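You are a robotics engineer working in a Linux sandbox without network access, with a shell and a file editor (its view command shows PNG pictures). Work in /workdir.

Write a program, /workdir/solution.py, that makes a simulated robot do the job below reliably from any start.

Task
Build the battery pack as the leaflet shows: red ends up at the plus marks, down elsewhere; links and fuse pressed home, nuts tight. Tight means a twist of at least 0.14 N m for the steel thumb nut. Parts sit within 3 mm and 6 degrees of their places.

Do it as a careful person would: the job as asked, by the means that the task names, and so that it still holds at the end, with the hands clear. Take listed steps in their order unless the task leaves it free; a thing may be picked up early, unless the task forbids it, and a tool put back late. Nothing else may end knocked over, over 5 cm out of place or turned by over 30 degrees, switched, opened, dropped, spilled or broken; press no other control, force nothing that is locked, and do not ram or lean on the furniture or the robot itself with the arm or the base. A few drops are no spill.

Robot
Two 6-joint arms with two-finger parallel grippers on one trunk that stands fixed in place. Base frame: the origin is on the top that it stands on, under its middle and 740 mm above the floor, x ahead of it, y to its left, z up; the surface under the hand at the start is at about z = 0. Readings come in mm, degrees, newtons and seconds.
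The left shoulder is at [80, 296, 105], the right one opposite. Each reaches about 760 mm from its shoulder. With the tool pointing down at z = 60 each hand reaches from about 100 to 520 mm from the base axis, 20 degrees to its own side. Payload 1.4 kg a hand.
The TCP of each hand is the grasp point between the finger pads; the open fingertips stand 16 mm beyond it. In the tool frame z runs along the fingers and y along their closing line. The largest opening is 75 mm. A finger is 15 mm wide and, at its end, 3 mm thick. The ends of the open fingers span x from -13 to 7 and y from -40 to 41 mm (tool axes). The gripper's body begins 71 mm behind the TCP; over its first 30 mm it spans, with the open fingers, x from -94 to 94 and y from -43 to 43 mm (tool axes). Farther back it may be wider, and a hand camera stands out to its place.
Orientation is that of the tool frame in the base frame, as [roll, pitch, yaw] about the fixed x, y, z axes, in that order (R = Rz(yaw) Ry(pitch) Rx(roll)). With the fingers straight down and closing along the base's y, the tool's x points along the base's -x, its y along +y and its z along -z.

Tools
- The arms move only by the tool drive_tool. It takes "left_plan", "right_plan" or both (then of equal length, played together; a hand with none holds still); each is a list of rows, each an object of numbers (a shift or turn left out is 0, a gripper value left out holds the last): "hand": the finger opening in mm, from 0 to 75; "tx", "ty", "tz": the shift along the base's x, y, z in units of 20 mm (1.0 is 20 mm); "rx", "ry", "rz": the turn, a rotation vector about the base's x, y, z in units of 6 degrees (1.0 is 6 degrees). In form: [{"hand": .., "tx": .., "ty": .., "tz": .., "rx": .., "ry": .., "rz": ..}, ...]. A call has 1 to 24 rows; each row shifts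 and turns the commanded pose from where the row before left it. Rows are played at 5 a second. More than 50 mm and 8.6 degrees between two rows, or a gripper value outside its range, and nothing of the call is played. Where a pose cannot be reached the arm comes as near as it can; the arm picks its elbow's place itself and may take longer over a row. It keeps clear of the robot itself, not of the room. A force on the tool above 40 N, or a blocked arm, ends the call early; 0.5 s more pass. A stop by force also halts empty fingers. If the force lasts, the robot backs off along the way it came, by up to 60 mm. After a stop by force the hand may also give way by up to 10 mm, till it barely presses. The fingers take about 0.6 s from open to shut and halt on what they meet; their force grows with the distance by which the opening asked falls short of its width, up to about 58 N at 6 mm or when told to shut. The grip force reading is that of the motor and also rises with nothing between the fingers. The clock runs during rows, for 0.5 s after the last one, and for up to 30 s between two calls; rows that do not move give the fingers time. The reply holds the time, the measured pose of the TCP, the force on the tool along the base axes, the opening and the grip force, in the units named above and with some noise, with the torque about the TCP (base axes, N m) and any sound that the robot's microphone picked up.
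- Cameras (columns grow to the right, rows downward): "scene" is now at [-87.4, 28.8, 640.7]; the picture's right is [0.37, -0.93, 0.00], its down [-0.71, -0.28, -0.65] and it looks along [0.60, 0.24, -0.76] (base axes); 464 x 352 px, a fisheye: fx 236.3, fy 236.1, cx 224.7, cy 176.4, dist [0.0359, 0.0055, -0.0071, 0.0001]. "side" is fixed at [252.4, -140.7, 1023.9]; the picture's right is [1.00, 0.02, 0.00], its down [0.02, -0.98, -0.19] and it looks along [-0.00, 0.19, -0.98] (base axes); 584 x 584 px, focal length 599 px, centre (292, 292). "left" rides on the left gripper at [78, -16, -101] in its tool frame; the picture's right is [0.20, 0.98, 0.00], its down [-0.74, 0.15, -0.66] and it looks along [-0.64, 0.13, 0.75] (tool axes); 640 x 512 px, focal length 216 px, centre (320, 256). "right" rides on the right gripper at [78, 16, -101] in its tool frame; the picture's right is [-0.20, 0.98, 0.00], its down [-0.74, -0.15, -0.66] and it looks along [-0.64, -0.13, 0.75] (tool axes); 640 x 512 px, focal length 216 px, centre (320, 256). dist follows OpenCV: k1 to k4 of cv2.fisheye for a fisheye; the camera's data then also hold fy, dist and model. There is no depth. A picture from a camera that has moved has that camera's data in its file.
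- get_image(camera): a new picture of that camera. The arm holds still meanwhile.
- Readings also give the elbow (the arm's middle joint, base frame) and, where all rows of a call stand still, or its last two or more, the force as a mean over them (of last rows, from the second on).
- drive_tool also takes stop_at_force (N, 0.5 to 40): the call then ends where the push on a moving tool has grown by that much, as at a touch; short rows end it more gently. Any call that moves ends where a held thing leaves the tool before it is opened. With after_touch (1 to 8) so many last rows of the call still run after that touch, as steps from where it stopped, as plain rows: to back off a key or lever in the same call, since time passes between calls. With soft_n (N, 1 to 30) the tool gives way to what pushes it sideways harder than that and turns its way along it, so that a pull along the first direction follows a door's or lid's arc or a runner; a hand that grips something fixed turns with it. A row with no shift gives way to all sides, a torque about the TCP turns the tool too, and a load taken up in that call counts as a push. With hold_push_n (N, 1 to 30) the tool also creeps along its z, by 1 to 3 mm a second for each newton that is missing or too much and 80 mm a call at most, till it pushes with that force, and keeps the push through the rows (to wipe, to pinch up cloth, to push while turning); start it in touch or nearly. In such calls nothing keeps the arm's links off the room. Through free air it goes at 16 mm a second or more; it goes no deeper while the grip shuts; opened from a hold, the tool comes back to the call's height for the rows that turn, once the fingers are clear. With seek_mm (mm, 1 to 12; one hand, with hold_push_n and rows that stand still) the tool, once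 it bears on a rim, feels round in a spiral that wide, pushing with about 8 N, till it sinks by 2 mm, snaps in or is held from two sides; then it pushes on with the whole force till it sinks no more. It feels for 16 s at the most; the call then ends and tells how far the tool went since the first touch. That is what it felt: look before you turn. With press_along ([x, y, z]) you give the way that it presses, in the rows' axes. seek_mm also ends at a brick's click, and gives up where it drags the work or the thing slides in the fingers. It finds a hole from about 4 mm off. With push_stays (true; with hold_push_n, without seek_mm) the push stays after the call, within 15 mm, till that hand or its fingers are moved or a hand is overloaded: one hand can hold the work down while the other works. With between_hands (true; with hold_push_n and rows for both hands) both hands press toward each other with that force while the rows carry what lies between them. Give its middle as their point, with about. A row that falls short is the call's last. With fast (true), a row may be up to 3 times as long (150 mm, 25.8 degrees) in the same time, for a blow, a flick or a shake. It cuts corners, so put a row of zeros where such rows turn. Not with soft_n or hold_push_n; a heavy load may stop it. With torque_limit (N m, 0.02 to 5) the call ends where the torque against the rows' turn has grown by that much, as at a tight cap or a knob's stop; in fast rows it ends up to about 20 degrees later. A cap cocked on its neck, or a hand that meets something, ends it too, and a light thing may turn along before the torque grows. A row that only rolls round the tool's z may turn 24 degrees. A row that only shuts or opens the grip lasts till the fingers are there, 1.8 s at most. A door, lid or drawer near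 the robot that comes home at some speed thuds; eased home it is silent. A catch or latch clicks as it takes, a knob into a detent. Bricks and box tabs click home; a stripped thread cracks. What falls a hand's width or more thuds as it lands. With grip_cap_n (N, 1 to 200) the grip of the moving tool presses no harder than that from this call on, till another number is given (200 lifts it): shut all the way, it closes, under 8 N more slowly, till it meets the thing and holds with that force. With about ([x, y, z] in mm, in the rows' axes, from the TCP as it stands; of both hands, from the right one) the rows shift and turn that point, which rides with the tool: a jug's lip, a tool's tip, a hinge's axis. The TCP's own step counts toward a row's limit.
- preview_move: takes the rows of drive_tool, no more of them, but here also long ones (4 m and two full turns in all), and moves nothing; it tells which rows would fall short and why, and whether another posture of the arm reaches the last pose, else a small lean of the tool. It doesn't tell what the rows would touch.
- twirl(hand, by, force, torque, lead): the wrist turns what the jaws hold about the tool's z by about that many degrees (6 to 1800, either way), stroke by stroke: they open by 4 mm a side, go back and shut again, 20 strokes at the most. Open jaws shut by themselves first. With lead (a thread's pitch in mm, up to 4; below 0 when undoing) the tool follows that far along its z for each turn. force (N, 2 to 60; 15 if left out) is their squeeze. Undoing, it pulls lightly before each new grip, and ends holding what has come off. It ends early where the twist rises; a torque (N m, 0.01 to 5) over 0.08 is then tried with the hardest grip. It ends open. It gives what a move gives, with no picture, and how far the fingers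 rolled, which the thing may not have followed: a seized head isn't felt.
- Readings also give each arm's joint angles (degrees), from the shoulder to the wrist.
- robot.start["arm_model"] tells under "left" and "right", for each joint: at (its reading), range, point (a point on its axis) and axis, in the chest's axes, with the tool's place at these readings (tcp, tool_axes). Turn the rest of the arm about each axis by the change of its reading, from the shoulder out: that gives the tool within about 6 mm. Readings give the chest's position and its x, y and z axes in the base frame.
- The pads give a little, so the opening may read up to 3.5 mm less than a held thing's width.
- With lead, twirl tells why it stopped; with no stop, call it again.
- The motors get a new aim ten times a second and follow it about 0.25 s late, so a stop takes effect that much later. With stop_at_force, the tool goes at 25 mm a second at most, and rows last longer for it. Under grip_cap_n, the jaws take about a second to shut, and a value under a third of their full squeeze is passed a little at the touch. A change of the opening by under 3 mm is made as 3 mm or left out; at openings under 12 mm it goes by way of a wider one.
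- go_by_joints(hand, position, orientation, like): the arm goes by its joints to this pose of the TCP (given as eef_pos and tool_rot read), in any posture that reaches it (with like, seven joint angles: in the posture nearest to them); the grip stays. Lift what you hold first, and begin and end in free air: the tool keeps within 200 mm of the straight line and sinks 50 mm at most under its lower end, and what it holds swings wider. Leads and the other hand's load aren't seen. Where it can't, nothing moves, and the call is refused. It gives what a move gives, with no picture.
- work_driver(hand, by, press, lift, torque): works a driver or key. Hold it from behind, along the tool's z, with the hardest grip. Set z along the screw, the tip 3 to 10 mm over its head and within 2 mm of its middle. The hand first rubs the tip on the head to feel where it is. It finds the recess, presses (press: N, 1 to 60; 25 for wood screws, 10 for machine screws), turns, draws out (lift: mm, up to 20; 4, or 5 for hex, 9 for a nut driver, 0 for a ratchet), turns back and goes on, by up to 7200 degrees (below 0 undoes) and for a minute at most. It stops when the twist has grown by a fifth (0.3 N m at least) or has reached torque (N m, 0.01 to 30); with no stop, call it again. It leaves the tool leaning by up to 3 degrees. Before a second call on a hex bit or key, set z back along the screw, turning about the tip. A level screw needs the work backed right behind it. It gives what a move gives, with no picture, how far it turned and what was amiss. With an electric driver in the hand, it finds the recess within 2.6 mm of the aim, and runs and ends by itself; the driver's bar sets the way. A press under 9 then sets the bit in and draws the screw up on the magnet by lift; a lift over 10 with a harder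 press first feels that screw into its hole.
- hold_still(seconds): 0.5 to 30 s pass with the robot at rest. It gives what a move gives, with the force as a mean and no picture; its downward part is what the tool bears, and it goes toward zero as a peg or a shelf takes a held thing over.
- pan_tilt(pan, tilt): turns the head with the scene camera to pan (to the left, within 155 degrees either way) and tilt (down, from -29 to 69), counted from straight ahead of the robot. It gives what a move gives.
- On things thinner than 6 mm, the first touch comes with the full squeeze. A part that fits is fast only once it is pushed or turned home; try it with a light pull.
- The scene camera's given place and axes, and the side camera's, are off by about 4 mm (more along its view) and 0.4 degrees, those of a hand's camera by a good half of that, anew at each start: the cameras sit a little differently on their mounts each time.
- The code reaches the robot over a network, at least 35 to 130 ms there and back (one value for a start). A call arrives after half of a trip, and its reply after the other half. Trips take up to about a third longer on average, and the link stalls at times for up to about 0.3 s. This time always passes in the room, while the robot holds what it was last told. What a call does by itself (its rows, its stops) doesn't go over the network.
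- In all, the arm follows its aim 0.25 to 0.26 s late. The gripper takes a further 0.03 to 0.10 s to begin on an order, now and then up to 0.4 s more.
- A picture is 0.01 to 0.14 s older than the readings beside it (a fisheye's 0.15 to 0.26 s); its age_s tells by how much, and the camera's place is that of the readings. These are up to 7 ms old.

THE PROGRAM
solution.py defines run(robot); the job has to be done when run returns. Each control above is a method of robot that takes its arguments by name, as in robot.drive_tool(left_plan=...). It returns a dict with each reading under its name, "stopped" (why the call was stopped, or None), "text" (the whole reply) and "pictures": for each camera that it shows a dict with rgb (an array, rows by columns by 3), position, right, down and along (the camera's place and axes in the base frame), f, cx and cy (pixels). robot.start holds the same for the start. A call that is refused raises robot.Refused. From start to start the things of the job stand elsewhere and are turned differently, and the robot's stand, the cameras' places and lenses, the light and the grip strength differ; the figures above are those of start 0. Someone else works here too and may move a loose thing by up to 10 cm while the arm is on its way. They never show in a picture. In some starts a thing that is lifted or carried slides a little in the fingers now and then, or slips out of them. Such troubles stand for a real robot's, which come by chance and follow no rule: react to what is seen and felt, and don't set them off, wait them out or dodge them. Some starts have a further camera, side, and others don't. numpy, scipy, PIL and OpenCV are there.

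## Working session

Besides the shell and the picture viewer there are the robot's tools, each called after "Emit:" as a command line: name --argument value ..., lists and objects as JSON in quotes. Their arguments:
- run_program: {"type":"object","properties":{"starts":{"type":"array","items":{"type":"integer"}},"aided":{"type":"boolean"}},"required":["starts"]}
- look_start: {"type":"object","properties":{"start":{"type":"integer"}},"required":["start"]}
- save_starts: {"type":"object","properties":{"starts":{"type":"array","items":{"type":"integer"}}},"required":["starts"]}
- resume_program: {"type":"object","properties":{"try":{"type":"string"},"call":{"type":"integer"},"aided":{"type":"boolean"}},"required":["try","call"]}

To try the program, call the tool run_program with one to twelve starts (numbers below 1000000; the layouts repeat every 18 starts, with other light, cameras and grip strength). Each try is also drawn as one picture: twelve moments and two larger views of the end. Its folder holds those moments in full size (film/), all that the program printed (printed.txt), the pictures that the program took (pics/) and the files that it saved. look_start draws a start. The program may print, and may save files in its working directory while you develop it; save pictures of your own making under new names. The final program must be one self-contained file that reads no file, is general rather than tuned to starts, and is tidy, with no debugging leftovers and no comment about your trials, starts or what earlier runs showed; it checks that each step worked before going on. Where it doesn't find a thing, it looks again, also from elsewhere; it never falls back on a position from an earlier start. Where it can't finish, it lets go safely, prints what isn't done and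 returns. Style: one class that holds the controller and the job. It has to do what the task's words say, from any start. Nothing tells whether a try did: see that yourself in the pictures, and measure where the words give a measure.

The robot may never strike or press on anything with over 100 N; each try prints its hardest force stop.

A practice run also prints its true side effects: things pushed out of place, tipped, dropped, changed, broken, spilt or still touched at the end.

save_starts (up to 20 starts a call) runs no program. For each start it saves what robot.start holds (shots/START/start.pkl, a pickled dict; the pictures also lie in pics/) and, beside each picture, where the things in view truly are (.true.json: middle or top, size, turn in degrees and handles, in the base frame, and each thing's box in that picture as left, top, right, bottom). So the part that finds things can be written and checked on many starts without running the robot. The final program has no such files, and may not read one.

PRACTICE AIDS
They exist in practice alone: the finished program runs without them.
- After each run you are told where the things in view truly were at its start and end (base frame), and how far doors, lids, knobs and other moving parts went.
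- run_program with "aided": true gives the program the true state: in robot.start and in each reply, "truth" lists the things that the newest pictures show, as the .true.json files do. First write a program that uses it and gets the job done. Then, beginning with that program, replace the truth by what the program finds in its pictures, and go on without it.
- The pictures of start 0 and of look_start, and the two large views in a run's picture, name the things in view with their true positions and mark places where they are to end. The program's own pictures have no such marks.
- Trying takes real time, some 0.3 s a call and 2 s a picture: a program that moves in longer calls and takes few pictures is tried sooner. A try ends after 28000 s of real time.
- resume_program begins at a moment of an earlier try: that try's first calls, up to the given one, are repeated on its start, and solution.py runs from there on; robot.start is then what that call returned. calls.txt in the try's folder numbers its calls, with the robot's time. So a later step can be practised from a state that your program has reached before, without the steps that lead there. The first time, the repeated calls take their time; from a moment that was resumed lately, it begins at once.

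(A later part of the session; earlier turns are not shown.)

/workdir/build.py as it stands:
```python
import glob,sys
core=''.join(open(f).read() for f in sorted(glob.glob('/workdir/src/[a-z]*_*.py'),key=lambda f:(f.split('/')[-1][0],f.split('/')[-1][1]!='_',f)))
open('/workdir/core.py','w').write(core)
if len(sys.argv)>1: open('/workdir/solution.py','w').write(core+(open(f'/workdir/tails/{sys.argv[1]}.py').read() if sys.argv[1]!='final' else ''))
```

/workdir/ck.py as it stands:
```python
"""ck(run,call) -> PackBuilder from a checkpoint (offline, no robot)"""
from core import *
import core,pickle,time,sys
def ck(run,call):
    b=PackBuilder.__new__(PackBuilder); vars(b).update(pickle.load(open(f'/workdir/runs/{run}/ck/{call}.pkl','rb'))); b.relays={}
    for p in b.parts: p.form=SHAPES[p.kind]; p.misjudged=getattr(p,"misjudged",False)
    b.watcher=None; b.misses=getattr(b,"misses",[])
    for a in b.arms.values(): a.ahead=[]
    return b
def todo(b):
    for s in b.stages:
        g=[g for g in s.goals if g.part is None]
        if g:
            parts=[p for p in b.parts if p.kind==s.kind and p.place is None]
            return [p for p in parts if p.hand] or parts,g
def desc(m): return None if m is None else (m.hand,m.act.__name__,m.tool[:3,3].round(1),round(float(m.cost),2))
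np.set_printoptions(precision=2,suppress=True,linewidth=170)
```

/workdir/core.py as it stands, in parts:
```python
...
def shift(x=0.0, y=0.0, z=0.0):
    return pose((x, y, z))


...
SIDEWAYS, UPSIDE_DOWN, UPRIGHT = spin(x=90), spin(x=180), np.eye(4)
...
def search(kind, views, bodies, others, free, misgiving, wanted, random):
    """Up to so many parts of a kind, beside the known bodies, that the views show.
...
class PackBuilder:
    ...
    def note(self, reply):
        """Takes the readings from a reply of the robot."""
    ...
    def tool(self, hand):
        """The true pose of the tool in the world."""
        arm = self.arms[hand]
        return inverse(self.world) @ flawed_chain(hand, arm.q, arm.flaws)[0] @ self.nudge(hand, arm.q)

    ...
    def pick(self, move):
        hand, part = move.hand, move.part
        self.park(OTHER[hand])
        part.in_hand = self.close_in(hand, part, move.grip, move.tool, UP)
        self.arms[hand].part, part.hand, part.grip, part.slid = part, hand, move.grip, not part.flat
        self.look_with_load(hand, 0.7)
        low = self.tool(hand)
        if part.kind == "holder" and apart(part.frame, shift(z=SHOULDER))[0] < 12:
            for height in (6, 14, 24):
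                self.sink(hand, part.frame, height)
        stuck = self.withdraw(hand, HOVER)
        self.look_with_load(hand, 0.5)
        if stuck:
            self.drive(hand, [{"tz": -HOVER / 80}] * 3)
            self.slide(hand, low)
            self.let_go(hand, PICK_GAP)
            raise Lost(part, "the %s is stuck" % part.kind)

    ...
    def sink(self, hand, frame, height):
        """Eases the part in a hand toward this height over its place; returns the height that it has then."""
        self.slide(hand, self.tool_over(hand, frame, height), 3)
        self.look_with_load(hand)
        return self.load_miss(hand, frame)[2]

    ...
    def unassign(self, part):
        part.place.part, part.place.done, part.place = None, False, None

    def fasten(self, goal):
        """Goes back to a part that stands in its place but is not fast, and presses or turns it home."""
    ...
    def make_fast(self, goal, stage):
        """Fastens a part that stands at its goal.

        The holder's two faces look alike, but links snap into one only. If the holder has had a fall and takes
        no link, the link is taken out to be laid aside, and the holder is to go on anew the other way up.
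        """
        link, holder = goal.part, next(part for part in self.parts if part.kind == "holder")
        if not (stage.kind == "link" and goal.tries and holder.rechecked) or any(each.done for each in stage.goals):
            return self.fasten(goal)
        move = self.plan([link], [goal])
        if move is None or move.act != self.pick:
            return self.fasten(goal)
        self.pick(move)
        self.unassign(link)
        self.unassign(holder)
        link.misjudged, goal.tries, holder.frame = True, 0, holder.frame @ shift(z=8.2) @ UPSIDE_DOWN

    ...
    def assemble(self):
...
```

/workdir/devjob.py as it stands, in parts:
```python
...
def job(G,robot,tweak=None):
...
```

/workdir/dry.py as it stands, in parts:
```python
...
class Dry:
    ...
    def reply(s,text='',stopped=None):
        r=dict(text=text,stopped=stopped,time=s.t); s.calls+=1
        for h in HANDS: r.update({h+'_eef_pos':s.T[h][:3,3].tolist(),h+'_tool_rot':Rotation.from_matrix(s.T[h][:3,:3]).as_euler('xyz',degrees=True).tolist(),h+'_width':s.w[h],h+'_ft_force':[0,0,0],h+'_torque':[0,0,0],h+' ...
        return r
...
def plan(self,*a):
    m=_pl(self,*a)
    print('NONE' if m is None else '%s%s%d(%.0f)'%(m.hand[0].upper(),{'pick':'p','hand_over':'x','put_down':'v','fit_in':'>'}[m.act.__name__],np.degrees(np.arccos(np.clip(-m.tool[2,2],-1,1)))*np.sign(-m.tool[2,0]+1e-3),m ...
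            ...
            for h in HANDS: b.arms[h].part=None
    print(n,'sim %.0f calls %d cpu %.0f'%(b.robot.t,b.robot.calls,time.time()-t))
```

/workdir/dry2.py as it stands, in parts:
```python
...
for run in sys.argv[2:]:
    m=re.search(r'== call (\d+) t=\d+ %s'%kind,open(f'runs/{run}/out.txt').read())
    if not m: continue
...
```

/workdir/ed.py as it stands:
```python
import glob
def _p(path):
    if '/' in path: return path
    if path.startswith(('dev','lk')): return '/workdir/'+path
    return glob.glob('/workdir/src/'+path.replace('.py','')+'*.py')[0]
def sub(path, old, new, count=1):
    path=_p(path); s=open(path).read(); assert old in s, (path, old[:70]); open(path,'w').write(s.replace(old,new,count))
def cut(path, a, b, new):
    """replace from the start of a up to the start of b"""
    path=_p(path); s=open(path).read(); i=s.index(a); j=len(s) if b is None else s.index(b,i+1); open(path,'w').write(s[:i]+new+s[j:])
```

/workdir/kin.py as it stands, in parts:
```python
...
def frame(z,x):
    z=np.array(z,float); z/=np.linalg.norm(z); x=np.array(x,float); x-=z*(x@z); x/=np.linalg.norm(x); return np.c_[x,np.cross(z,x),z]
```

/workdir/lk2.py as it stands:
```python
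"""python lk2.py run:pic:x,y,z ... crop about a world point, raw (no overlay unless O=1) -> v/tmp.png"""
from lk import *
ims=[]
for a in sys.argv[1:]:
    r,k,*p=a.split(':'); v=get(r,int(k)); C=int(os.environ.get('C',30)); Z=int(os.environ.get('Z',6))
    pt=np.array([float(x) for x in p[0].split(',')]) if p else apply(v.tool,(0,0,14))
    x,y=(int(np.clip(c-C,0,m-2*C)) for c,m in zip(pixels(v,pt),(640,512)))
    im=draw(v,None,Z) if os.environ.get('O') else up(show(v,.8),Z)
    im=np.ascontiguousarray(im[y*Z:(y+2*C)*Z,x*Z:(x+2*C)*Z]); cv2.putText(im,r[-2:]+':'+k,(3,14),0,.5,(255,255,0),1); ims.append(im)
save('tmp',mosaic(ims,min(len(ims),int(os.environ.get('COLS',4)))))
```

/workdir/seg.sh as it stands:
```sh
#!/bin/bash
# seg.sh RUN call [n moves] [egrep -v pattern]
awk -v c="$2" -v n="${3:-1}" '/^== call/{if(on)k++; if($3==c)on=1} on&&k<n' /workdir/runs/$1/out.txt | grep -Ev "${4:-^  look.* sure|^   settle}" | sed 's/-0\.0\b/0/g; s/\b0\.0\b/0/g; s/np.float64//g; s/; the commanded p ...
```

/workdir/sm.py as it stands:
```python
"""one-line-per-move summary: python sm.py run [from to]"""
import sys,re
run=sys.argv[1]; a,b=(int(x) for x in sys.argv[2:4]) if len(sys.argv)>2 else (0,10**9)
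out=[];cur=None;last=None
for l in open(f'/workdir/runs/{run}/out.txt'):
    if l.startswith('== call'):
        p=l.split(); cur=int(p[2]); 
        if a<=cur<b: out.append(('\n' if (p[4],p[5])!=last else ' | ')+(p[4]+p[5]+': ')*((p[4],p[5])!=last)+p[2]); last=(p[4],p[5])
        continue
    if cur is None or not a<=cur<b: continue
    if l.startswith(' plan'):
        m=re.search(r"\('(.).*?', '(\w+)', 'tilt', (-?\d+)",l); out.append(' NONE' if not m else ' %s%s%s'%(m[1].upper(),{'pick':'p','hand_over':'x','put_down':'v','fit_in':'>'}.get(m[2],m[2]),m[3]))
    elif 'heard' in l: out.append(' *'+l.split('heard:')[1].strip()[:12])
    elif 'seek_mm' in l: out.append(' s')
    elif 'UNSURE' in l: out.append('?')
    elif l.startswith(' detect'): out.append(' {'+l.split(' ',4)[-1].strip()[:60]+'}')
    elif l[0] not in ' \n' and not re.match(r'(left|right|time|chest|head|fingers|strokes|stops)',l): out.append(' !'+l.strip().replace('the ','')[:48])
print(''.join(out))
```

```bash
cd /workdir && cat > /tmp/x.py <<'E'
import sys; sys.path.insert(0,'/workdir')
from ed import *
sub('e5_','''        if not (stage.kind == "link" and goal.tries and holder.rechecked) or any(each.done for each in stage.goals):
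            return self.fasten(goal)
        move = self.plan([link], [goal])
''','''        refused = stage.kind == "link" and goal.tries and not any(each.done for each in stage.goals)
        move = self.plan([link], [goal]) if refused and (holder.rechecked or holder.regrips) else None
''')
E
python /tmp/x.py && python build.py && cat > t44.py <<'E'
"""dry: turn the holder over from the first link checkpoint of runs"""
from dry import *
from ck import ck
import re
for run in sys.argv[1:]:
    m=re.search(r'== call (\d+) t=\d+ link',open(f'runs/{run}/out.txt').read())
    b=ck(run,int(m[1])); b.robot=Dry(b); b.note(b.robot.reply()); b.barred=[]
    h=next(p for p in b.parts if p.kind=='holder'); b.unassign(h); h.frame=h.frame@shift(z=8.2)@UPSIDE_DOWN
    b.stages=b.stages[2:3]
    print(run,int(run.split('start')[1])%18,end=' '); t=time.process_time()
    try: b.assemble()
    except Skip: print('SKIP')
    print('   cpu %.0f'%(time.process_time()-t))
E
timeout 550 python t44.py 035_start130 035_start128 035_start133 035_start134 035_start139 031_start111 031_start113 031_start109 2>&1 | tail -30
```

```text
035_start130 4 Lp19(6) Lx-79(5) R>30(0) The battery pack is built.
   cpu 2
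035_start128 2 Lp19(6) Lx-95(4) R>9(-0) The battery pack is built.
   cpu 6
035_start133 7 Lp30(6) Lx-77(4) R>0(0) The battery pack is built.
   cpu 2
035_start134 8 Lp10(7) Lx92(5) R>30(0) The battery pack is built.
   cpu 2
035_start139 13 Rp19(6) Trying anew: the right hand does not reach there.
Rx-85(5) L>20(-0) The battery pack is built.
   cpu 2
031_start111 3 Lp40(7) Lx-70(4) R>-9(0) The battery pack is built.
   cpu 3
031_start113 5 Rp19(6) Trying anew: the right hand does not reach there.
Rx-88(5) L>10(-0) The battery pack is built.
   cpu 2
031_start109 1 Rp19(6) Trying anew: the right hand does not reach there.
Rx-79(4) L>29(-0) The battery pack is built.
   cpu 2
```

```bash
cd /workdir && cat > /tmp/x.py <<'E'
import sys; sys.path.insert(0,'/workdir')
from ed import *
sub('e4_','''                self.sink(hand, part.frame, height)
''','''                self.sink(hand, low @ first, height)
''')
sub('e4_','''        low = self.tool(hand)
        if part.kind''','''        low, first = self.tool(hand), part.in_hand
        if part.kind''')
E
python /tmp/x.py && python build.py && timeout 550 python t44.py 035_start139 031_start113 031_start109 2>&1 | tail -30; cat > tails/flip.py <<'E'


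import sys; sys.path.insert(0,'/workdir')
from devjob import *
def tweak(b):
    b.stages=b.stages[:4]; s=b.stages[3]; s.goals=[g for g in s.goals if g.part]
    s.goals[0].tries=1
@logged
def run(robot): job(globals(),robot,tweak)
E
echo /workdir/runs/035_start130/ck/782.pkl > resume.txt; python build.py flip
```

```text
035_start139 13 Rp19(6) Rx-85(5) L>20(-0) The battery pack is built.
   cpu 2
031_start113 5 Rp19(6) Rx-88(5) L>10(-0) The battery pack is built.
   cpu 1
031_start109 1 Rp19(6) Rx-79(4) L>29(-0) The battery pack is built.
   cpu 1
```

Emit:
resume_program --try "035_start130" --call 631 --aided true

```text
start 130: the program ran to its end; ended at 868 s after 2 calls; force stops 0; side effects: none; picture: runs/037_start130/film.png
truly, at the start (base frame, mm): light blue lithium cell middle [227.0, 229.0, 43.0], turned 35.0 degrees; light blue lithium cell middle [175.0, 186.0, 9.0], turned -90.0 degrees; light blue lithium cell middle [201.0, 297.0, 9.0], turned 23.0 degrees; light blue lithium cell middle [358.0, 255.0, 43.0], turned 172.0 degrees; light blue lithium cell middle [469.0, 177.0, 33.0], turned -169.0 degrees; light blue lithium cell middle [427.0, 123.0, 43.0], turned -159.0 degrees; light blue lithium cell middle [448.0, -123.0, 43.0], turned -46.0 degrees; light blue lithium cell middle [478.0, 124.0, 33.0], turned 174.0 degrees; white cell holder middle [253.0, -10.0, 22.0], turned -90.0 degrees; black spacer middle [476.0, 34.0, 7.0], turned -177.0 degrees; black spacer middle [453.0, -228.0, 17.0], turned 126.0 degrees; protection board middle [425.0, -10.0, 25.0], turned -90.0 degrees; orange link middle [194.0, -186.0, 12.0], turned 180.0 degrees; orange link middle [343.0, -302.0, 9.0], turned -75.0 degrees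; orange link middle [318.0, -205.0, 17.0], turned -174.0 degrees; orange link middle [200.0, -269.0, 12.0], turned 180.0 degrees
truly, at the end (base frame, mm): light blue lithium cell middle [363.0, -52.0, 50.0], turned -25.0 degrees; light blue lithium cell middle [327.0, 4.0, 50.0], turned -40.0 degrees; light blue lithium cell middle [363.0, 31.0, 50.0], turned 123.0 degrees; light blue lithium cell middle [328.0, -52.0, 50.0], turned -101.0 degrees; light blue lithium cell middle [363.0, 4.0, 50.0], turned 146.0 degrees; light blue lithium cell middle [327.0, 32.0, 50.0], turned -159.0 degrees; light blue lithium cell middle [327.0, -24.0, 50.0], turned -31.0 degrees; light blue lithium cell middle [363.0, -24.0, 50.0], turned -113.0 degrees; white cell holder middle [346.0, -10.0, 78.0], turned -90.0 degrees; black spacer middle [476.0, 34.0, 7.0], turned -177.0 degrees; black spacer middle [453.0, -228.0, 17.0], turned 126.0 degrees; protection board middle [425.0, -10.0, 25.0], turned -90.0 degrees; orange link middle [194.0, -186.0, 12.0], turned 180.0 degrees; orange link middle [346.0, 32.0, 84.0], turned -90.0 degrees; orange link middle [318.0, -205.0, 17.0], turned -174.0 degrees; orange link middle [199.0, -269.0, 12.0], turned 180.0 degrees
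calls 784 pics 0 sim 868 cpu 0 wait 8
```

```bash
cd /workdir && cat runs/037_start130/out.txt; cat > tails/flip.py <<'E'


import sys; sys.path.insert(0,'/workdir')
from devjob import *
def tweak(b):
    b.stages=b.stages[:4]; s=b.stages[3]; s.goals=[g for g in s.goals if g.part]+[g for g in s.goals if not g.part][:1]
    s.goals[0].tries=1
@logged
def run(robot): job(globals(),robot,tweak)
E
python build.py flip
```

```text
Not done: links.
```

Emit:
resume_program --try "035_start130" --call 631 --aided true

```text
start 130: the program ran to its end; ended at 1116 s after 218 calls; force stops 0; side effects: none; picture: runs/038_start130/film.png
truly, at the start (base frame, mm): light blue lithium cell middle [227.0, 229.0, 43.0], turned 35.0 degrees; light blue lithium cell middle [175.0, 186.0, 9.0], turned -90.0 degrees; light blue lithium cell middle [201.0, 297.0, 9.0], turned 23.0 degrees; light blue lithium cell middle [358.0, 255.0, 43.0], turned 172.0 degrees; light blue lithium cell middle [469.0, 177.0, 33.0], turned -169.0 degrees; light blue lithium cell middle [427.0, 123.0, 43.0], turned -159.0 degrees; light blue lithium cell middle [448.0, -123.0, 43.0], turned -46.0 degrees; light blue lithium cell middle [478.0, 124.0, 33.0], turned 174.0 degrees; white cell holder middle [253.0, -10.0, 22.0], turned -90.0 degrees; black spacer middle [476.0, 34.0, 7.0], turned -177.0 degrees; black spacer middle [453.0, -228.0, 17.0], turned 126.0 degrees; protection board middle [425.0, -10.0, 25.0], turned -90.0 degrees; orange link middle [194.0, -186.0, 12.0], turned 180.0 degrees; orange link middle [343.0, -302.0, 9.0], turned -75.0 degrees; orange link middle [318.0, -205.0, 17.0], turned -174.0 degrees; orange link middle [200.0, -269.0,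 12.0], turned 180.0 degrees
truly, at the end (base frame, mm): light blue lithium cell middle [363.0, -53.0, 50.0], turned -25.0 degrees; light blue lithium cell middle [327.0, 4.0, 50.0], turned -40.0 degrees; light blue lithium cell middle [363.0, 31.0, 50.0], turned 123.0 degrees; light blue lithium cell middle [327.0, -52.0, 50.0], turned -102.0 degrees; light blue lithium cell middle [327.0, 31.0, 50.0], turned -159.0 degrees; light blue lithium cell middle [327.0, -25.0, 50.0], turned -33.0 degrees; light blue lithium cell middle [363.0, -25.0, 50.0], turned -113.0 degrees; white cell holder middle [345.0, -10.0, 78.0], turned 90.0 degrees; black spacer middle [476.0, 34.0, 7.0], turned -177.0 degrees; black spacer middle [453.0, -228.0, 17.0], turned 126.0 degrees; protection board middle [425.0, -10.0, 25.0], turned -90.0 degrees; orange link middle [194.0, -186.0, 12.0], turned 180.0 degrees; orange link middle [345.0, 4.0, 84.0], turned 90.0 degrees; orange link middle [345.0, 32.0, 84.0], turned -90.0 degrees; orange link middle [199.0, -269.0, 12.0], turned 180.0 degrees; steel thumb nut middle [414.0, -222.0, 17.0], turned -83.0 degrees
calls 1000 pics 74 sim 1116 cpu 33 wait 573
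```

```bash
cd /workdir && grep -v "settle" runs/038_start130/out.txt | sed 's/-0\.0\b/0/g; s/\b0\.0\b/0/g' | cut -c1-150 | head -120; tail -3 runs/038_start130/out.txt; grep -c snap runs/038_start130/out.txt
```

```text
 plan 1.4s ('left', 'pick', 'tilt', 20, '[-2.1 42.0 102.9]', 'cost 4.7', 'w13')
   drive 784 {} 21.8 1.0s went [-1.1 0.8 6.2] F [-2.4 2.4 -2.1] w21.8 g0
  look 1 l sure 0.92/389 [-0.1 0.4 -0.5 0.1 -0.1 0] tcp [-1.3 43.0 135.5]
   sight link OK e0.94/80 o0.95 moved [0.1 -0.8 0] 0.5deg ERR [-0.8 -0.8 0.4]
  look 2 l sure 0.91/388 [0.1 0 -0.7 -0.1 -0.1 0.1] tcp [-1.8 41.9 117.6]
   sight link OK e0.83/79 o0.95 moved [0 0 0] 0.3deg ERR [-0.9 -0.7 0.4]
  look 3 l sure 0.91/335 [-0.6 0.7 0.3 0 0.1 -0.1] tcp [-1.9 41.9 101.3]
   sight link OK e0.83/85 o0.94 moved [-0.1 0.1 -0.1] 0.2deg ERR [-1.0 -0.7 0.3]
   drive 799 {} 0 1.0s went [-0.1 0.5 1.5] F [-2.0 2.2 0.5] w11.8 g55
  look 4 l sure 0.92/343 [-0.1 0 -1.0 0.1 -0.1 0.1] tcp [-2.1 41.6 105.7]
   load e0.79/45 o0.96 slip [-0.2 0 -0.1 0 -0.4 0] w11.8 at [0.1 41.7 84.5] z [0.4 -0.1] yaw 0.2 ERR [-0.9 -0.3 0.4]
  look 5 l sure 0.92/390 [0.5 -0.5 -0.4 0 -0.1 0.1] tcp [-2.4 41.9 137.1]
   load e0.86/47 o0.95 slip [-0.1 -0.1 0 0 -0.1 0] w11.8 at [-0.2 41.9 115.9] z [0.3 -0.1] yaw 0.2 ERR [-0.2 -0.1 -0.2]
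== call 802 t=879 link 2 cpu 3 MB 160
 plan 0.2s ('left', 'put_down', 'tilt', 5, '[-190.0 90.0 31.9]', 'cost inf', False)
  look 6 l sure 0.78/193 [0.9 1.0 -0.6 0.1 0.1 -0.1] tcp [-190.4 92.0 64.6]
   load e0.90/49 o0.90 slip [0 0 0 0 0 0] w11.8 at [-191.9 94.7 43.5] z [7.0 -12.7] yaw -59.9 ERR [-0.8 1.5 0.4]
  look 7 r sure 0.92/104 [0.2 -0.3 0.3 0 0.1 0] tcp [-174.5 -48.2 100.0]
  look 8 l sure 0.77/194 [-0.3 0.2 -0.1 0.1 0.1 0] tcp [-190.2 92.0 64.6]
  look 9 r sure 0.92/104 [0 0 0 0 0 0] tcp [-174.5 -48.2 100.0]
   load2 e0.91/81 o0.91 slip [-0.3 0 0.5 0 0 0] w11.8 at [-191.6 94.3 43.1] z [7.0 -12.6] yaw -59.9 ERR [-0.5 1.1 0]
  look 10 l sure 0.71/153 [-0.9 -0.9 0.1 0 0 0.1] tcp [-190.1 88.6 34.6]
  look 11 r sure 0.90/84 [-0.2 -0.4 0.1 0 0 0] tcp [-174.6 -48.3 99.9]
   load2 e0.78/69 o0.91 slip [0 0 0 0 0 0] w11.8 at [-191.6 90.7 13.0] z [7.3 -12.3] yaw -60.0 ERR [0.5 -0.5 -0.1]
   drive 815 {} 21.8 1.4s went [0.1 0.1 0] F [-0.5 -0.2 0] w21.8 g0
Trying anew: the link was left as it hung.
  look 12 l sure 0.83/390 [0.4 -0.1 -0.6 0.2 0.1 0] tcp [-173.6 76.7 63.3]
  look 13 l sure 0.86/238 [-1.0 0.5 -0.2 0.3 -0.2 -0.2] tcp [-167.8 48.5 42.1]
  look 14 l sure 0.86/199 [-1.0 0 -0.3 0.1 -0.1 0.1] tcp [-171.2 54.3 50.0]
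   standing 3 WRONG link e0.05/81 o0.00 BAD [0 0 -0.1] 0.0deg 
   standing 3 WRONG link e0.07/68 o0.00 BAD [0 0 0.1] 0.1deg 
 detect 3 views 1s li[-193 95 8]
== call 823 t=907 holder 1 cpu 7 MB 160
 plan 0.8s ('left', 'pick', 'tilt', 20, '[0 2.1 92.4]', 'cost 6.3', 'w60')
  look 15 l sure 0.93/247 [0.8 0.6 -0.8 0.1 0.1 0] tcp [-1.7 2.4 123.3]
   sight holder OK e0.96/314 o0.54 moved [0.6 -0.1 0.2] 0.3deg ERR [-0.4 -0.1 0.3]
  look 16 l sure 0.91/175 [-0.4 -0.4 -0.1 0 0 0.1] tcp [0.6 2.0 107.3]
   sight holder OK e0.95/349 o0.49 moved [-0.1 0 0] 0.1deg ERR [-0.4 -0.1 0.3]
  look 17 l sure 0.73/149 [-0.2 -0.3 0.5 0.1 0 0] tcp [-0.2 1.9 92.4]
   sight holder OK e0.87/299 o0.31 moved [0.1 0 -0.4] 0.2deg ERR [-0.4 -0.2 -0.1]
   drive 838 {} 0 1.5s went [0.3 -0.3 0.5] F [-3.6 2.9 -0.3] w58.8 g55
  look 18 l sure 0.86/109 [-0.5 -0.2 -1.3 0.2 -0.1 0.1] tcp [0.4 1.4 93.9]
   load e0.81/329 o0.36 slip [0.6 0 0.5 0 0.1 0] w58.8 at [0.3 0.2 82.8] z [-0.5 -0.1] yaw -0.2 ERR [0.3 0.2 0.7]
  look 19 l sure 0.86/114 [0.4 -0.4 -0.1 0.1 0 0] tcp [0.7 2.0 98.6]
   load e0.86/356 o0.39 slip [0 0 0.1 0 0 0] w58.8 at [0.6 0.8 87.4] z [-0.7 0.1] yaw -0.1 ERR [0.5 0.8 0.3]
  look 20 l sure 0.89/114 [0.1 0.4 0 0.1 0.1 0] tcp [0.5 1.6 105.3]
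   load e0.85/356 o0.43 slip [0 0 0 0 0 0] w58.8 at [0.3 0.4 94.0] z [-0.8 0.2] yaw -0.3 ERR [0.2 0.4 -0.1]
  look 21 l sure 0.89/128 [0.4 1.0 -0.5 0 0 -0.1] tcp [0.5 1.5 118.5]
   load e0.81/365 o0.49 slip [0 0 0 0 0 0] w58.8 at [0.4 0.2 107.3] z [-0.2 -0.3] yaw -0.4 ERR [0.4 0.2 0.2]
  look 22 l sure 0.86/136 [-1.1 -0.4 -0.8 0 0 0.1] tcp [-0.4 2.1 152.7]
   load e0.76/360 o0.50 slip [0 0 0.1 0 0.1 0] w58.8 at [-0.5 0.7 141.3] z [0 -0.3] yaw -0.4 ERR [-0.5 -0.3 0.2]
== call 847 t=932 holder 1 cpu 12 MB 160
 plan 0.2s ('left', 'hand_over', 'tilt', -88, '[-70.5 -12.5 218.8]', 'cost 5.0', 'w60')
  look 23 l sure 0.91/417 [-1.2 -0.2 -0.4 0.1 -0.2 -0.1] tcp [-69.9 -12.5 215.0]
   load e0.35/364 o0.10 slip [0 0 0 0 0 0] w58.8 at [-68.8 -23.9 215.4] z [-0.7 -57.2] yaw -168.6 ERR [0.2 0 -0.3]
  look 24 r sure 0.88/427 [-0.4 -0.6 -0.3 0 -0.2 0] tcp [-99.9 -74.6 225.7]
   sight holder OK e0.61/379 o0.71 moved [0.1 -0.2 0] 0.1deg ERR [0.2 -0.2 -0.3]
  look 25 r sure 0.86/357 [0.1 -0.3 0.2 0 0.1 0] tcp [-98.2 -54.4 225.4]
   sight holder OK e0.60/380 o0.63 moved [0.2 -0.1 0] 0.1deg ERR [0.4 -0.3 -0.4]
  look 26 r sure 0.81/326 [0 0 -0.1 0 -0.1 0] tcp [-94.2 -41.0 224.0]
   sight holder OK e0.55/374 o0.60 moved [-0.1 0 0] 0.1deg ERR [0.3 -0.4 -0.4]
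   drive 866 {} 0 1.5s went [0.3 -0.3 0.1] F [0.1 0.1 -0.3] w59.2 g55
   drive 867 {} 69.0 1.0s went [0 0 0.3] F [0.4 0.7 0.3] w68.8 g0
  look 27 r sure 0.86/339 [0.5 -0.3 0.3 0.1 0.1 0.1] tcp [-95.3 -40.9 223.7]
   load e0.48/366 o0.24 slip [-0.5 0 -0.3 0 -0.2 -0.1] w59.2 at [-68.7 -24.4 214.8] z [-1.0 -57.2] yaw 11.6 ERR [0.2 -0.5 0.1]
== call 870 t=966 holder 1 cpu 15 MB 191
 plan 0.0s ('right', 'fit_in', 'tilt', 10, '[0 -27.4 91.5]', 'cost 0.1', False)
  look 28 r sure 0.88/191 [0.2 -0.6 -0.1 -0.1 -0.1 0.1] tcp [-0.7 -25.1 131.2]
   load e0.88/363 o0.32 slip [0 0 0 0 0 -0.1] w59.2 at [-0.9 2.3 113.8] z [0.5 -0.1] yaw -179.9 ERR [0.1 0.3 -0.1]
  look 29 l sure 0.88/454 [-0.7 0.3 -0.7 0.1 -0.1 -0.1] tcp [-20.7 99.7 150.1]
  look 30 r sure 0.87/191 [-0.2 -0.1 -0.1 0 0 0] tcp [-0.7 -25.1 131.2]
  look 31 l sure 0.88/455 [0 0 0 0 0 0] tcp [-20.7 99.7 150.1]
   load2 e0.85/621 o0.33 slip [0.2 0 -0.3 -0.1 0.2 -0.1] w59.2 at [-1.1 2.1 114.0] z [0.6 0.1] yaw -179.8 ERR [0 0.1 0.1]
  look 32 r sure 0.89/176 [-0.1 -0.2 0.2 0 0 0] tcp [0.1 -27.1 124.0]
  look 33 l sure 0.88/441 [-0.1 0.3 -0.6 0.1 -0.1 0] tcp [-20.6 99.7 150.1]
   load2 e0.85/613 o0.42 slip [0 0 0 0 -0.1 0] w59.2 at [0 0.2 106.9] z [-0.1 -0.1] yaw -179.9 ERR [0 0.2 -1.0]
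  look 34 r sure 0.87/171 [-0.4 -0.3 -0.5 0.1 -0.1 0] tcp [-0.1 -27.3 119.4]
  look 35 l sure 0.88/433 [-0.2 0.4 -0.6 0.1 -0.1 0] tcp [-20.6 99.7 150.0]
   load2 e0.88/612 o0.42 slip [0 0 0 0 0 0] w59.2 at [-0.2 -0.1 102.3] z [0 0] yaw -179.8 ERR [-0.2 -0.1 0.4]
  look 36 r sure 0.87/164 [-0.7 0 -0.1 -0.1 -0.1 -0.1] tcp [0.2 -27.7 106.5]
  look 37 l sure 0.88/429 [-0.1 0.3 -0.6 0.1 -0.1 0] tcp [-20.6 99.7 150.1]
   load2 e0.91/555 o0.27 slip [0 0 0 0 0 -0.1] w59.2 at [0 -0.5 89.2] z [0.2 0.3] yaw -179.9 ERR [0 -0.5 0.3]
  look 38 r sure 0.92/226 [0 0.1 0.2 0.1 0 -0.1] tcp [0 -27.4 94.1]
  look 39 l sure 0.88/422 [-0.1 0.4 -0.6 0.1 -0.1 0] tcp [-20.7 99.7 150.1]
   load2 e0.93/559 o0.25 slip [0 0 0 0 0 0] w59.2 at [-0.1 -0.2 76.8] z [0.2 0.2] yaw 180.0 ERR [-0.1 -0.2 -0.1]
   drive 894 {'hold_push_n': 10} None 3.5s went [-0.4 -0.4 -4.4] F [0.9 0.5 10.3] w59.2 g55
   drive 895 {'hold_push_n': 3} None 1.4s went [-0.2 0.3 0.4] F [1.7 0.7 9.9] w59.2 g55
  look 40 r sure 0.91/221 [-0.2 -0.5 -1.3 0.2 -0.2 0] tcp [-0.1 -27.5 91.4]
  look 41 l sure 0.88/418 [-0.1 0.3 -0.6 0.1 -0.1 0] tcp [-20.7 99.7 150.1]
   load2 e0.91/529 o0.28 slip [0 0 0 0 0.1 0] w59.2 at [-0.1 -0.1 74.2] z [-0.3 -0.1] yaw -180.0 ERR [-0.1 -0.1 0.3]
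   drive 898 {} 66.0 2.4s went [0.1 -0.4 -2.5] F [-0.1 0.2 0.9] w66.2 g0
  look 42 r sure 0.93/288 [0.3 0.1 1.0 -0.1 0 0] tcp [-0.4 -27.6 117.3]
   standing 1 right holder e0.96/334 o0.74 [0 0 0.1] 0.1deg ERR [0 0 0.1]
== call 900 t=1003 link 2 cpu 24 MB 191
 plan 0.2s ('right', 'pick', 'tilt', 10, '[-192.7 94.0 27.3]', 'cost 2.7', 'w13')
  look 43 r sure 0.92/123 [-0.8 0.6 -0.4 0 -0.1 -0.1] tcp [-194.7 94.9 62.0]
   sight link OK e0.91/114 o0.93 moved [0 -0.4 0] 0.1deg ERR [-0.3 -0.5 0]
  look 44 r sure 0.95/106 [0.2 -0.4 0.1 0.1 -0.1 0] tcp [-191.6 94.3 41.5]
   sight link OK e0.89/102 o0.90 moved [-0.1 0.1 0] 0.2deg ERR [-0.4 -0.4 0]
  look 45 r sure 0.96/97 [0.8 -1.0 -0.2 0 -0.1 0.1] tcp [-192.0 93.3 26.7]
   sight link OK e0.88/92 o0.91 moved [0.4 0 0] 0.0deg ERR [0 -0.4 0]
   drive 912 {} 0 1.2s went [0.1 0.1 -0.3] F [-0.2 -4.6 0.1] w11.8 g55
  look 46 r sure 0.95/97 [-0.3 0 -0.1 0 0 -0.1] tcp [-192.0 93.7 26.5]
   load e0.91/43 o0.84 slip [0.1 0 0.1 0 0.1 0] w11.8 at [-192.8 95.0 8.1] z [0.1 0.1] yaw 119.6 ERR [0.2 0 0]
  look 47 r sure 0.92/122 [0.5 0.3 0.4 0 -0.1 0] tcp [-191.9 94.7 53.1]
   load e0.91/43 o0.85 slip [0.1 0 0.1 0 -0.1 0] w11.8 at [-192.7 95.9 34.5] z [0.2 0.1] yaw 119.6 ERR [0.3 -1.1 -0.6]
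== call 915 t=1020 link 2 cpu 25 MB 191
 plan 0.1s ('right', 'fit_in', 'tilt', 10, '[-1.4 14.0 100.5]', 'cost 1.5', False)
  look 48 r sure 0.95/515 [0.7 0.2 -0.5 -0.1 0 -0.1] tcp [-3.5 11.5 131.1]
   load e0.86/39 o0.91 slip [0 0 0 0 0 0] w11.8 at [-2.0 11.6 112.6] z [0 -0.1] yaw 0 ERR [-1.0 -0.4 0.5]
  look 49 r sure 0.95/466 [-0.5 -0.8 0.6 0.1 0.1 0.1] tcp [-1.0 13.9 108.6]
   load e0.71/39 o0.91 slip [0 0 0 0 0 0] w11.8 at [0.4 13.9 90.1] z [0.1 0] yaw -0.3 ERR [-0.6 -0.1 0]
  look 50 r sure 0.94/480 [0.5 0.1 -0.3 0.1 -0.2 -0.2] tcp [-1.3 13.9 110.9]
   load e0.72/40 o0.89 slip [0 0 0 0 0 0] w11.8 at [0.2 14.1 92.4] z [-0.3 -0.2] yaw 0.1 ERR [-0.8 0 0.3]
  look 51 r sure 0.94/453 [-0.7 -0.8 -0.9 -0.2 -0.1 0.1] tcp [-1.6 13.7 107.5]
   load e0.79/39 o0.90 slip [0 0 0 0 0 0] w11.8 at [0 13.9 89.0] z [-0.3 -0.3] yaw 0.1 ERR [0 -0.1 -0.1]
   [935 drive_tool] heard: snap
   drive 935 {'hold_push_n': 21} None 2.5s went [-0.9 -0.1 -8.0] F [-0.4 -1.0 20.4] w11.8 g55
   drive 936 {'hold_push_n': 3} None 1.4s went [0.6 0.3 2.0] F [-2.2 -3.3 4.8] w11.8 g56
  look 52 r sure 0.94/440 [-0.1 -0.2 0 0 0 -0.1] tcp [-1.7 13.8 101.6]
  look 74 l sure 0.92/362 [0.3 0.1 0.3 -0.1 0.1 0.0] tcp [-4.1 41.5 129.2]
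   standing 1 right link e0.85/77 o0.95 [0.1 -0.2 0.3] 0.1deg ERR [-0.0 0.0 -1.1]
The battery pack is built.
2
```

```bash
cd /workdir && python build.py final; for s in 128 151 138 133; do echo "--- $s"; python sm.py 035_start$s | grep "^fuse" | cut -c1-700; done; grep -n -B7 -A6 "stopped.*force\|force.*stopped" runs/035_start128/out.txt runs/035_start151/out.txt | sed 's/-0\.0\b/0/g; s/\b0\.0\b/0/g; s/runs.035_start//; s/.out.txt//' | cut -c1-260
```

```text
--- 128
fuse1: 1289 Rp25 !Trying anew: right hand missed fuse. {2s fu[-26 -282 3]} | 1310 Rp0 !Trying anew: way to fuse is blocked. | 1318 Rp10 | 1332 Rv10 | 1348 Lp10 !Trying anew: fuse is not seen as it was thought  {1s fu[-91 90 13]} | 1362 Rp35 | 1377 Rx71 | 1395 L>21 *snap !The battery pack is built.
--- 151
fuse1: 1227 Rp4 !Trying anew: right hand missed fuse. {2s fu[-141 -157 3]} | 1248 Rshove-11 !Trying anew: fuse had to be pushed out of its sp {1s fu[-141 -127 3]} | 1274 Rp-2 | 1291 Rv-2 !Trying anew: fuse is not seen as it was thought  {0s} {2s fu[-143 -131 2]t} | 1335 Rp3 !Trying anew: right hand missed fuse. {2s fu[-144 -135 3]} | 1355 Rp-14 | 1366 Rv-14 | 1376 Lp10 !Trying anew: fuse is not seen as it was thought  {1s fu[-224 140 3]} | 1389 Lp0 | 1405 Lv0 | 1419 Lp10 | 1432 Lx-43 | 1454 R>10 s *snap !The battery pack is built.
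--- 138
fuse1: 1400 Rp22 !Trying anew: fuse is not seen as it was thought ? {2s fu[53 -282 3]} | 1418 Rp0 !Trying anew: fuse is not seen as it was thought  {2s fu[54 -282 3]}? {2s fu[54 -282 2]t}? {2s fu[54 -282 3]} | 1503 Rp0 !Trying anew: fuse is not seen as it was thought  {1s fu[54 -282 3]} {2s fu[54 -282 3]}? {2s fu[54 -282 3]} | 1586 Rp20 | 1603 Rv20 | 1617 Lp10 | 1637 Lx-50 | 1654 R>20 *snap !The battery pack is built.
--- 133
fuse1: 1373 NONE !Trying anew: no way to handle fuse. {2s fu[-141 -156 7]t} | 1380 Rshove21 !Trying anew: fuse had to be pushed out of its sp {2s fu[-143 -142 3]} | 1417 Rp-3 !Trying anew: right hand missed fuse. {2s fu[-143 -143 3]} {2s fu[-143 -143 3]}??? {3s fu[-143 -143 3]} | 1504 Rshove11 !Trying anew: fuse had to be pushed out of its sp {2s fu[-144 -130 2]t} {4s fu[-144 -130 2]t}? {2s fu[-144 -130 2]t} | 1603 Rp-5 | 1619 Rv-6 | 1636 Lp10 | 1663 Lx-57 | 1681 R>20 *snap !The battery pack is built.
128-1137-== call 1310 t=1914 fuse 1 cpu 248 MB 333
128-1138- plan 0.1s ('right', 'pick', 'tilt', 0, '[-28.0 -281.9 17.3]', 'cost 11.1', 'w18')
128-1139-  look 400 r sure 0.90/176 [0.1 -0.5 0.2 0.1 -0.1 0.1] tcp [-27.3 -280.7 49.3]
128-1140-   sight fuse OK e0.71/65 o0.77 moved [0.2 0.1 0] 0.5deg 
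128-1141-   settle 1 [0.5 1.1 18.0] -> [-0.8 0.7 0] 0.3deg
128-1142-  look 401 r sure 0.89/175 [0.3 0 -0.2 0 0 0] tcp [-28.5 -280.7 31.5]
128-1143-   sight fuse OK e0.76/63 o0.76 moved [-0.1 0.2 0] 0.4deg 
128:1144:   [1317 drive_tool] stopped in row 1 (right hand): the force on the tool passed its limit at 48 N (the readings are from after the stop); the commanded pose is now the measured one
128-1145-   settle 3 [-0.6 0.8 14.3] -> [-0.4 1.4 7.0] 1.0deg
128-1146-Trying anew: the way to the fuse is blocked.
128-1147-== call 1318 t=1927 fuse 1 cpu 249 MB 333
128-1148- plan 0.2s ('right', 'pick', 'tilt', 10, '[-27.6 -280.6 18.0]', 'cost 12.2', 'w18')
128-1149-  look 402 r sure 0.83/196 [0 0.1 0.3 -0.1 0 0.1] tcp [-27.9 -281.2 50.5]
128-1150-   sight fuse OK e0.76/61 o0.81 moved [0 -0.1 0] 0.3deg 
--
151-1155-   settle 1 [-0.1 -0.5 17.6] -> [0 0 0.1] 0.3deg
151-1156-  look 400 r sure 0.75/253 [0.6 0.4 -0.3 0 0.1 -0.1] tcp [-145.8 -124.3 31.7]
151-1157-   sight fuse OK e0.62/87 o0.69 moved [-0.2 0.1 0] 0.5deg 
151-1158-   settle 2 [-0.4 0.3 14.5] -> [0.5 0.4 -0.3] 0.3deg
151-1159-  look 401 r sure 0.71/244 [0.2 0.1 -0.1 -0.2 0 -0.2] tcp [-145.1 -124.1 17.0]
151-1160-   sight fuse OK e0.59/88 o0.67 moved [0 -0.6 0] 0.0deg 
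151-1161-   settle 4 [0.2 1.1 -0.2] -> [0.6 0 -0.2] 0.1deg
151:1162:   [1288 drive_tool] stopped in row 1 (right hand): the force on the tool passed its limit at 56 N (the readings are from after the stop); the commanded pose is now the measured one
151-1163-   drive 1288 {} 0 0.8s went [0.7 3.0 1.8] F [0.9 0.9 3.4] w15.4 g0
151-1164-  look 402 r sure 0.73/245 [0.6 1.3 -0.3 -0.2 0 0.1] tcp [-144.4 -120.8 19.2]
151-1165-   load e0.01/37 o0.20 BAD slip [0 0 0 0 0 0] w15.4 at [-141.5 -123.1 3.1] z [10.5 56.3] yaw 169.4 
151-1166-  look 403 r sure 0.74/289 [-0.1 -0.5 -0.2 0 0.1 0.1] tcp [-145.7 -123.6 49.2]
151-1167-   load e0.03/38 o0.20 BAD slip [0 0 0 0 0 0] w15.5 at [-142.8 -126.1 33.2] z [10.4 56.3] yaw 169.5 
151-1168-== call 1291 t=1843 fuse 1 cpu 260 MB 334
```

```bash
cd /workdir && W=140 ./seg.sh 035_start138 1400 2 'settle' | head -32; W=140 ./seg.sh 035_start138 1503 1 'settle' | head -8; W=140 ./seg.sh 035_start128 1332 2 'settle|look'; W=140 ./seg.sh 035_start128 1289 1 'look'
```

```text
== call 1400 t=1884 fuse 1 cpu 196 MB 333
plan 1.9s ('right', 'pick', 'tilt', 22, '[54.0 -282.6 22.5]', 'cost 10.9', 'w19')
look 397 r sure 0.94/324 [0.3 -0.7 0.1 0.1 0 -0.1] tcp [55.1 -285.4 54.7]
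sight fuse OK e0.65/78 o0.70 FAR moved [-0.1 -4.5 -0.1] 0.4deg 
look 398 r sure 0.93/295 [-1.4 0.3 0.2 -0.2 -0.1 -0.2] tcp [53.6 -284.6 37.6]
sight fuse OK e0.52/82 o0.55 moved [0 -0.5 -0.2] 0.2deg 
look 399 r sure 0.91/250 [-0.2 0.3 0.2 0 -0.1 -0.1] tcp [53.5 -287.3 21.9]
sight fuse NO e0.21/86 o0.09 BAD moved [-0.3 -0.3 -0.1] 0.7deg 
Trying anew: the fuse is not seen as it was thought to lie.
look 400 r UNSURE 0.78/40 [-0.5 0.2 0.2 0 0 -0.1] tcp [80.8 -312.0 44.3]
look 401 r sure 0.86/66 [-0.3 1.1 0.7 0.1 0.1 -0.1] tcp [52.7 -310.1 53.2]
look 402 r sure 0.90/51 [-0.6 0 0.4 0.2 0 -0.1] tcp [58.4 -286.6 63.6]
standing 3  fuse e0.00/0 o0.00 BAD [0 0 0] 0.0deg 
detect 3 views 2s fu[53 -282 3]
== call 1418 t=1918 fuse 1 cpu 202 MB 333
plan 0.1s ('right', 'pick', 'tilt', 0, '[52.7 -283.1 17.4]', 'cost 10.8', 'w19')
look 403 r sure 0.96/153 [0.5 0 0.4 0.1 -0.1 -0.2] tcp [52.4 -285.1 50.4]
sight fuse OK e0.81/61 o0.77 moved [1.0 0.3 0] 0.4deg 
look 404 r sure 0.95/134 [-1.0 -0.1 0.2 0.2 0 0.1] tcp [53.9 -283.7 31.7]
sight fuse OK e0.61/60 o0.38 moved [0.2 0.2 0] 0.2deg 
look 405 r sure 0.93/121 [-0.3 0.1 0.7 0.1 -0.1 -0.1] tcp [53.7 -282.8 16.4]
sight fuse NO e0.29/56 o0.04 BAD moved [0 -0.1 0] 0.3deg 
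Trying anew: the fuse is not seen as it was thought to lie.
look 406 r sure 0.89/109 [-1.0 0.2 0 0 0 0] tcp [47.9 -318.5 46.5]
look 407 r sure 0.84/71 [0.1 -0.8 0.3 0.1 0.1 0.1] tcp [67.5 -307.7 47.6]
look 408 r sure 0.85/72 [-0.4 -0.4 0.2 0.1 0 0.1] tcp [41.7 -285.1 57.8]
standing 3  fuse e0.00/0 o0.00 BAD [0 0 0] 0.0deg 
detect 3 views 2s fu[54 -282 3]
look 409 r sure 0.91/147 [-0.6 -0.2 -0.2 0.2 -0.1 0] tcp [36.4 -274.0 106.8]
look 410 r sure 0.85/305 [0.1 0.5 0.4 0.1 0 -0.2] tcp [44.0 -169.7 115.2]
look 411 r sure 0.84/342 [-0.2 -0.1 0.4 0.2 0.1 0] tcp [63.1 -221.1 144.2]
look 412 r sure 0.97/184 [0.8 0.3 0.4 0.1 0 -0.2] tcp [69.3 -315.6 117.9]
== call 1503 t=2064 fuse 1 cpu 215 MB 489
plan 0.1s ('right', 'pick', 'tilt', 0, '[53.7 -282.9 17.3]', 'cost 10.8', 'w19')
look 437 r sure 0.94/214 [0.2 0.3 0.2 0 -0.1 0.1] tcp [52.0 -281.5 50.5]
sight fuse OK e0.86/75 o0.89 moved [0.1 -0.1 0] 0.3deg 
look 438 r sure 0.94/200 [-0.6 -0.1 -0.3 0 -0.1 -0.1] tcp [53.7 -282.2 33.0]
sight fuse OK e0.63/76 o0.59 moved [0.2 -0.1 0] 0.1deg 
look 439 r sure 0.93/192 [-0.7 0 -0.2 0.2 0.1 -0.2] tcp [54.7 -282.8 17.3]
sight fuse NO e0.27/75 o0.15 BAD moved [0.1 0.1 0] 0.2deg 
== call 1332 t=1937 fuse 1 cpu 250 MB 333
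plan 0.5s ('right', 'put_down', 'tilt', 10, '[-89.2 88.7 29.4]', 'cost 9.0', 'w18')
load e0.57/48 o0.74 slip [0 0 0 0 0 0] w17.6 at [-91.8 88.5 48.0] z [49.8 28.4] yaw 119.7 
load2 e0.72/63 o0.50 slip [-0.4 0 -0.1 0 0.3 0] w17.6 at [-92.0 89.0 48.3] z [49.8 28.4] yaw 119.7 
load2 e0.71/64 o0.61 slip [0 0 0 0 0 0] w17.6 at [-91.9 87.5 17.7] z [49.6 28.6] yaw 120.0 
drive 1346 {} 27.4 1.0s went [0.3 -0.7 -0.8] F [0.4 -0.3 0.8] w27.8 g0
sight fuse OK e0.81/79 o0.84 moved [0.4 0.4 0] 0.2deg 
== call 1348 t=1965 fuse 1 cpu 255 MB 333
plan 0.1s ('left', 'pick', 'tilt', 10, '[-91.2 89.4 28.0]', 'cost 5.8', 'w19')
sight fuse NO e0.50/87 o0.31 moved [0.2 -0.2 0] 0.4deg 
Trying anew: the fuse is not seen as it was thought to lie.
standing 3 WRONG fuse e0.15/128 o0.00 BAD [0 0 0.1] 0.0deg 
detect 3 views 1s fu[-91 90 13]
== call 1289 t=1881 fuse 1 cpu 243 MB 333
plan 2.3s ('right', 'pick', 'tilt', 25, '[-17.7 -288.0 20.6]', 'cost 12.3', 'w18')
sight fuse OK e0.54/75 o0.80 FAR moved [-1.1 -3.3 -0.1] 4.4deg 
settle 2 [1.0 1.5 0.1] -> [1.3 0.6 0.5] 0.9deg
settle 2 [1.3 0.6 18.5] -> [-0.6 0.3 0.3] 0.4deg
sight fuse OK e0.45/91 o0.64 moved [0 -0.5 -0.2] 0.6deg 
settle 1 [-0.8 1.0 14.4] -> [0.6 0 0] 0.6deg
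sight fuse OK e0.33/92 o0.20 BAD moved [-0.1 -0.4 -0.2] 0.5deg 
settle 1 [0.7 -0.2 0] -> [0.6 0 -0.3] 0.4deg
drive 1302 {} 0 1.0s went [0.4 -1.0 0] F [1.3 -0.2 -0.3] w0.0 g40
drive 1303 {} 27.4 0.9s went [-0.6 0.2 -0.1] F [3.1 -0.8 -0.3] w26.9 g0
Trying anew: the right hand missed the fuse.
standing 3  fuse e0.00/0 o0.00 BAD [0 0 0] 0.0deg 
detect 3 views 2s fu[-26 -282 3]
```

```bash
cd /workdir && n=$(grep -A2 "== call 1348" runs/035_start128/out.txt | grep look | awk '{print $2}'); m=$(grep -A2 "== call 1289" runs/035_start128/out.txt | grep look | awk '{print $2}'); echo $n $m; O=1 C=36 Z=5 COLS=4 python lk2.py 035_start138:403:54,-282,3 035_start138:404:54,-282,3 035_start138:405:54,-282,3 035_start138:399:54,-282,3 035_start128:$n:-91,89,13 035_start128:$m:-26,-282,3 035_start128:$((m+1)):-26,-282,3 035_start128:$((m+2)):-26,-282,3; sed -n '/^def paint_map/,/^def corners/p;/^def overlap/,/^def views_of/p' src/c2_find.py; grep -n -A32 "^def paint" src/c_vision.py
```

```text
414 394
def paint_map(view):
    """The paint of each pixel; the view also gets the slope of its brightness."""
    if not hasattr(view, "paints"):
        colours = view.image / view.gain.astype(np.float32)
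        view.paints = classify(colours)
        level = cv2.GaussianBlur(np.log(colours[..., 0] + colours[..., 1] + 30), (0, 0), 0.9)
        view.slope = np.dstack(np.gradient(level)[::-1])
    return view.paints


def corners(solid):
def overlap(kind, frame, views, others):
    """How well the part's paints and those in the views cover each other: 0 to 1."""
    form = SHAPES[kind]
    counts = {paint: np.zeros(2) for paint in probes(kind)}
    for view in views:
        at = pixels(view, apply(frame, form.points))
        margin = 0.12 * np.ptp(at, axis=0).max() + 1
        low = np.maximum(at.min(0) - margin, 0)
        high = np.minimum(at.max(0) + margin, np.array(view.image.shape[1::-1]) - 1)
        if (high - low).min() < 3:
            continue
        step = int(np.sqrt(np.prod(high - low) / 1500)) + 1
        places = np.dstack(np.meshgrid(*[np.arange(int(a), int(b), step) for a, b in zip(low, high)])).reshape(-1, 2)
        _, due, which = trace([(form, frame)] + others + view.own, view.frame[:3, 3], rays_of(view, places))
        seen, weight = paint_map(view)[places[:, 1], places[:, 0]], min(1, 500 / len(places))
        for paint in counts:
            steel = paint == CODE["steel"]
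            own = (which == 0) & (due == paint)
            shown = np.isin(seen, [CODE["plate"], CODE["white"]] if steel else paint)
            stray = shown & (due != paint) & (due == CODE["mat"] if steel else PALETTE[due].sum(1) > 200)
            counts[paint] += weight * np.array([(own & shown).sum(), own.sum() + 0.5 * stray.sum()])
    return np.mean([hit / (total + 3) for hit, total in counts.values()])


def merit_of(kind, edges, paint):
    """How good a fit is, from its edges and its paint. Steel is hardly known by its colour."""
    return np.average([edges, paint], weights=(4 if kind == "nut" else 1, 1))


def views_of(point, radius, views, bodies, count):
```

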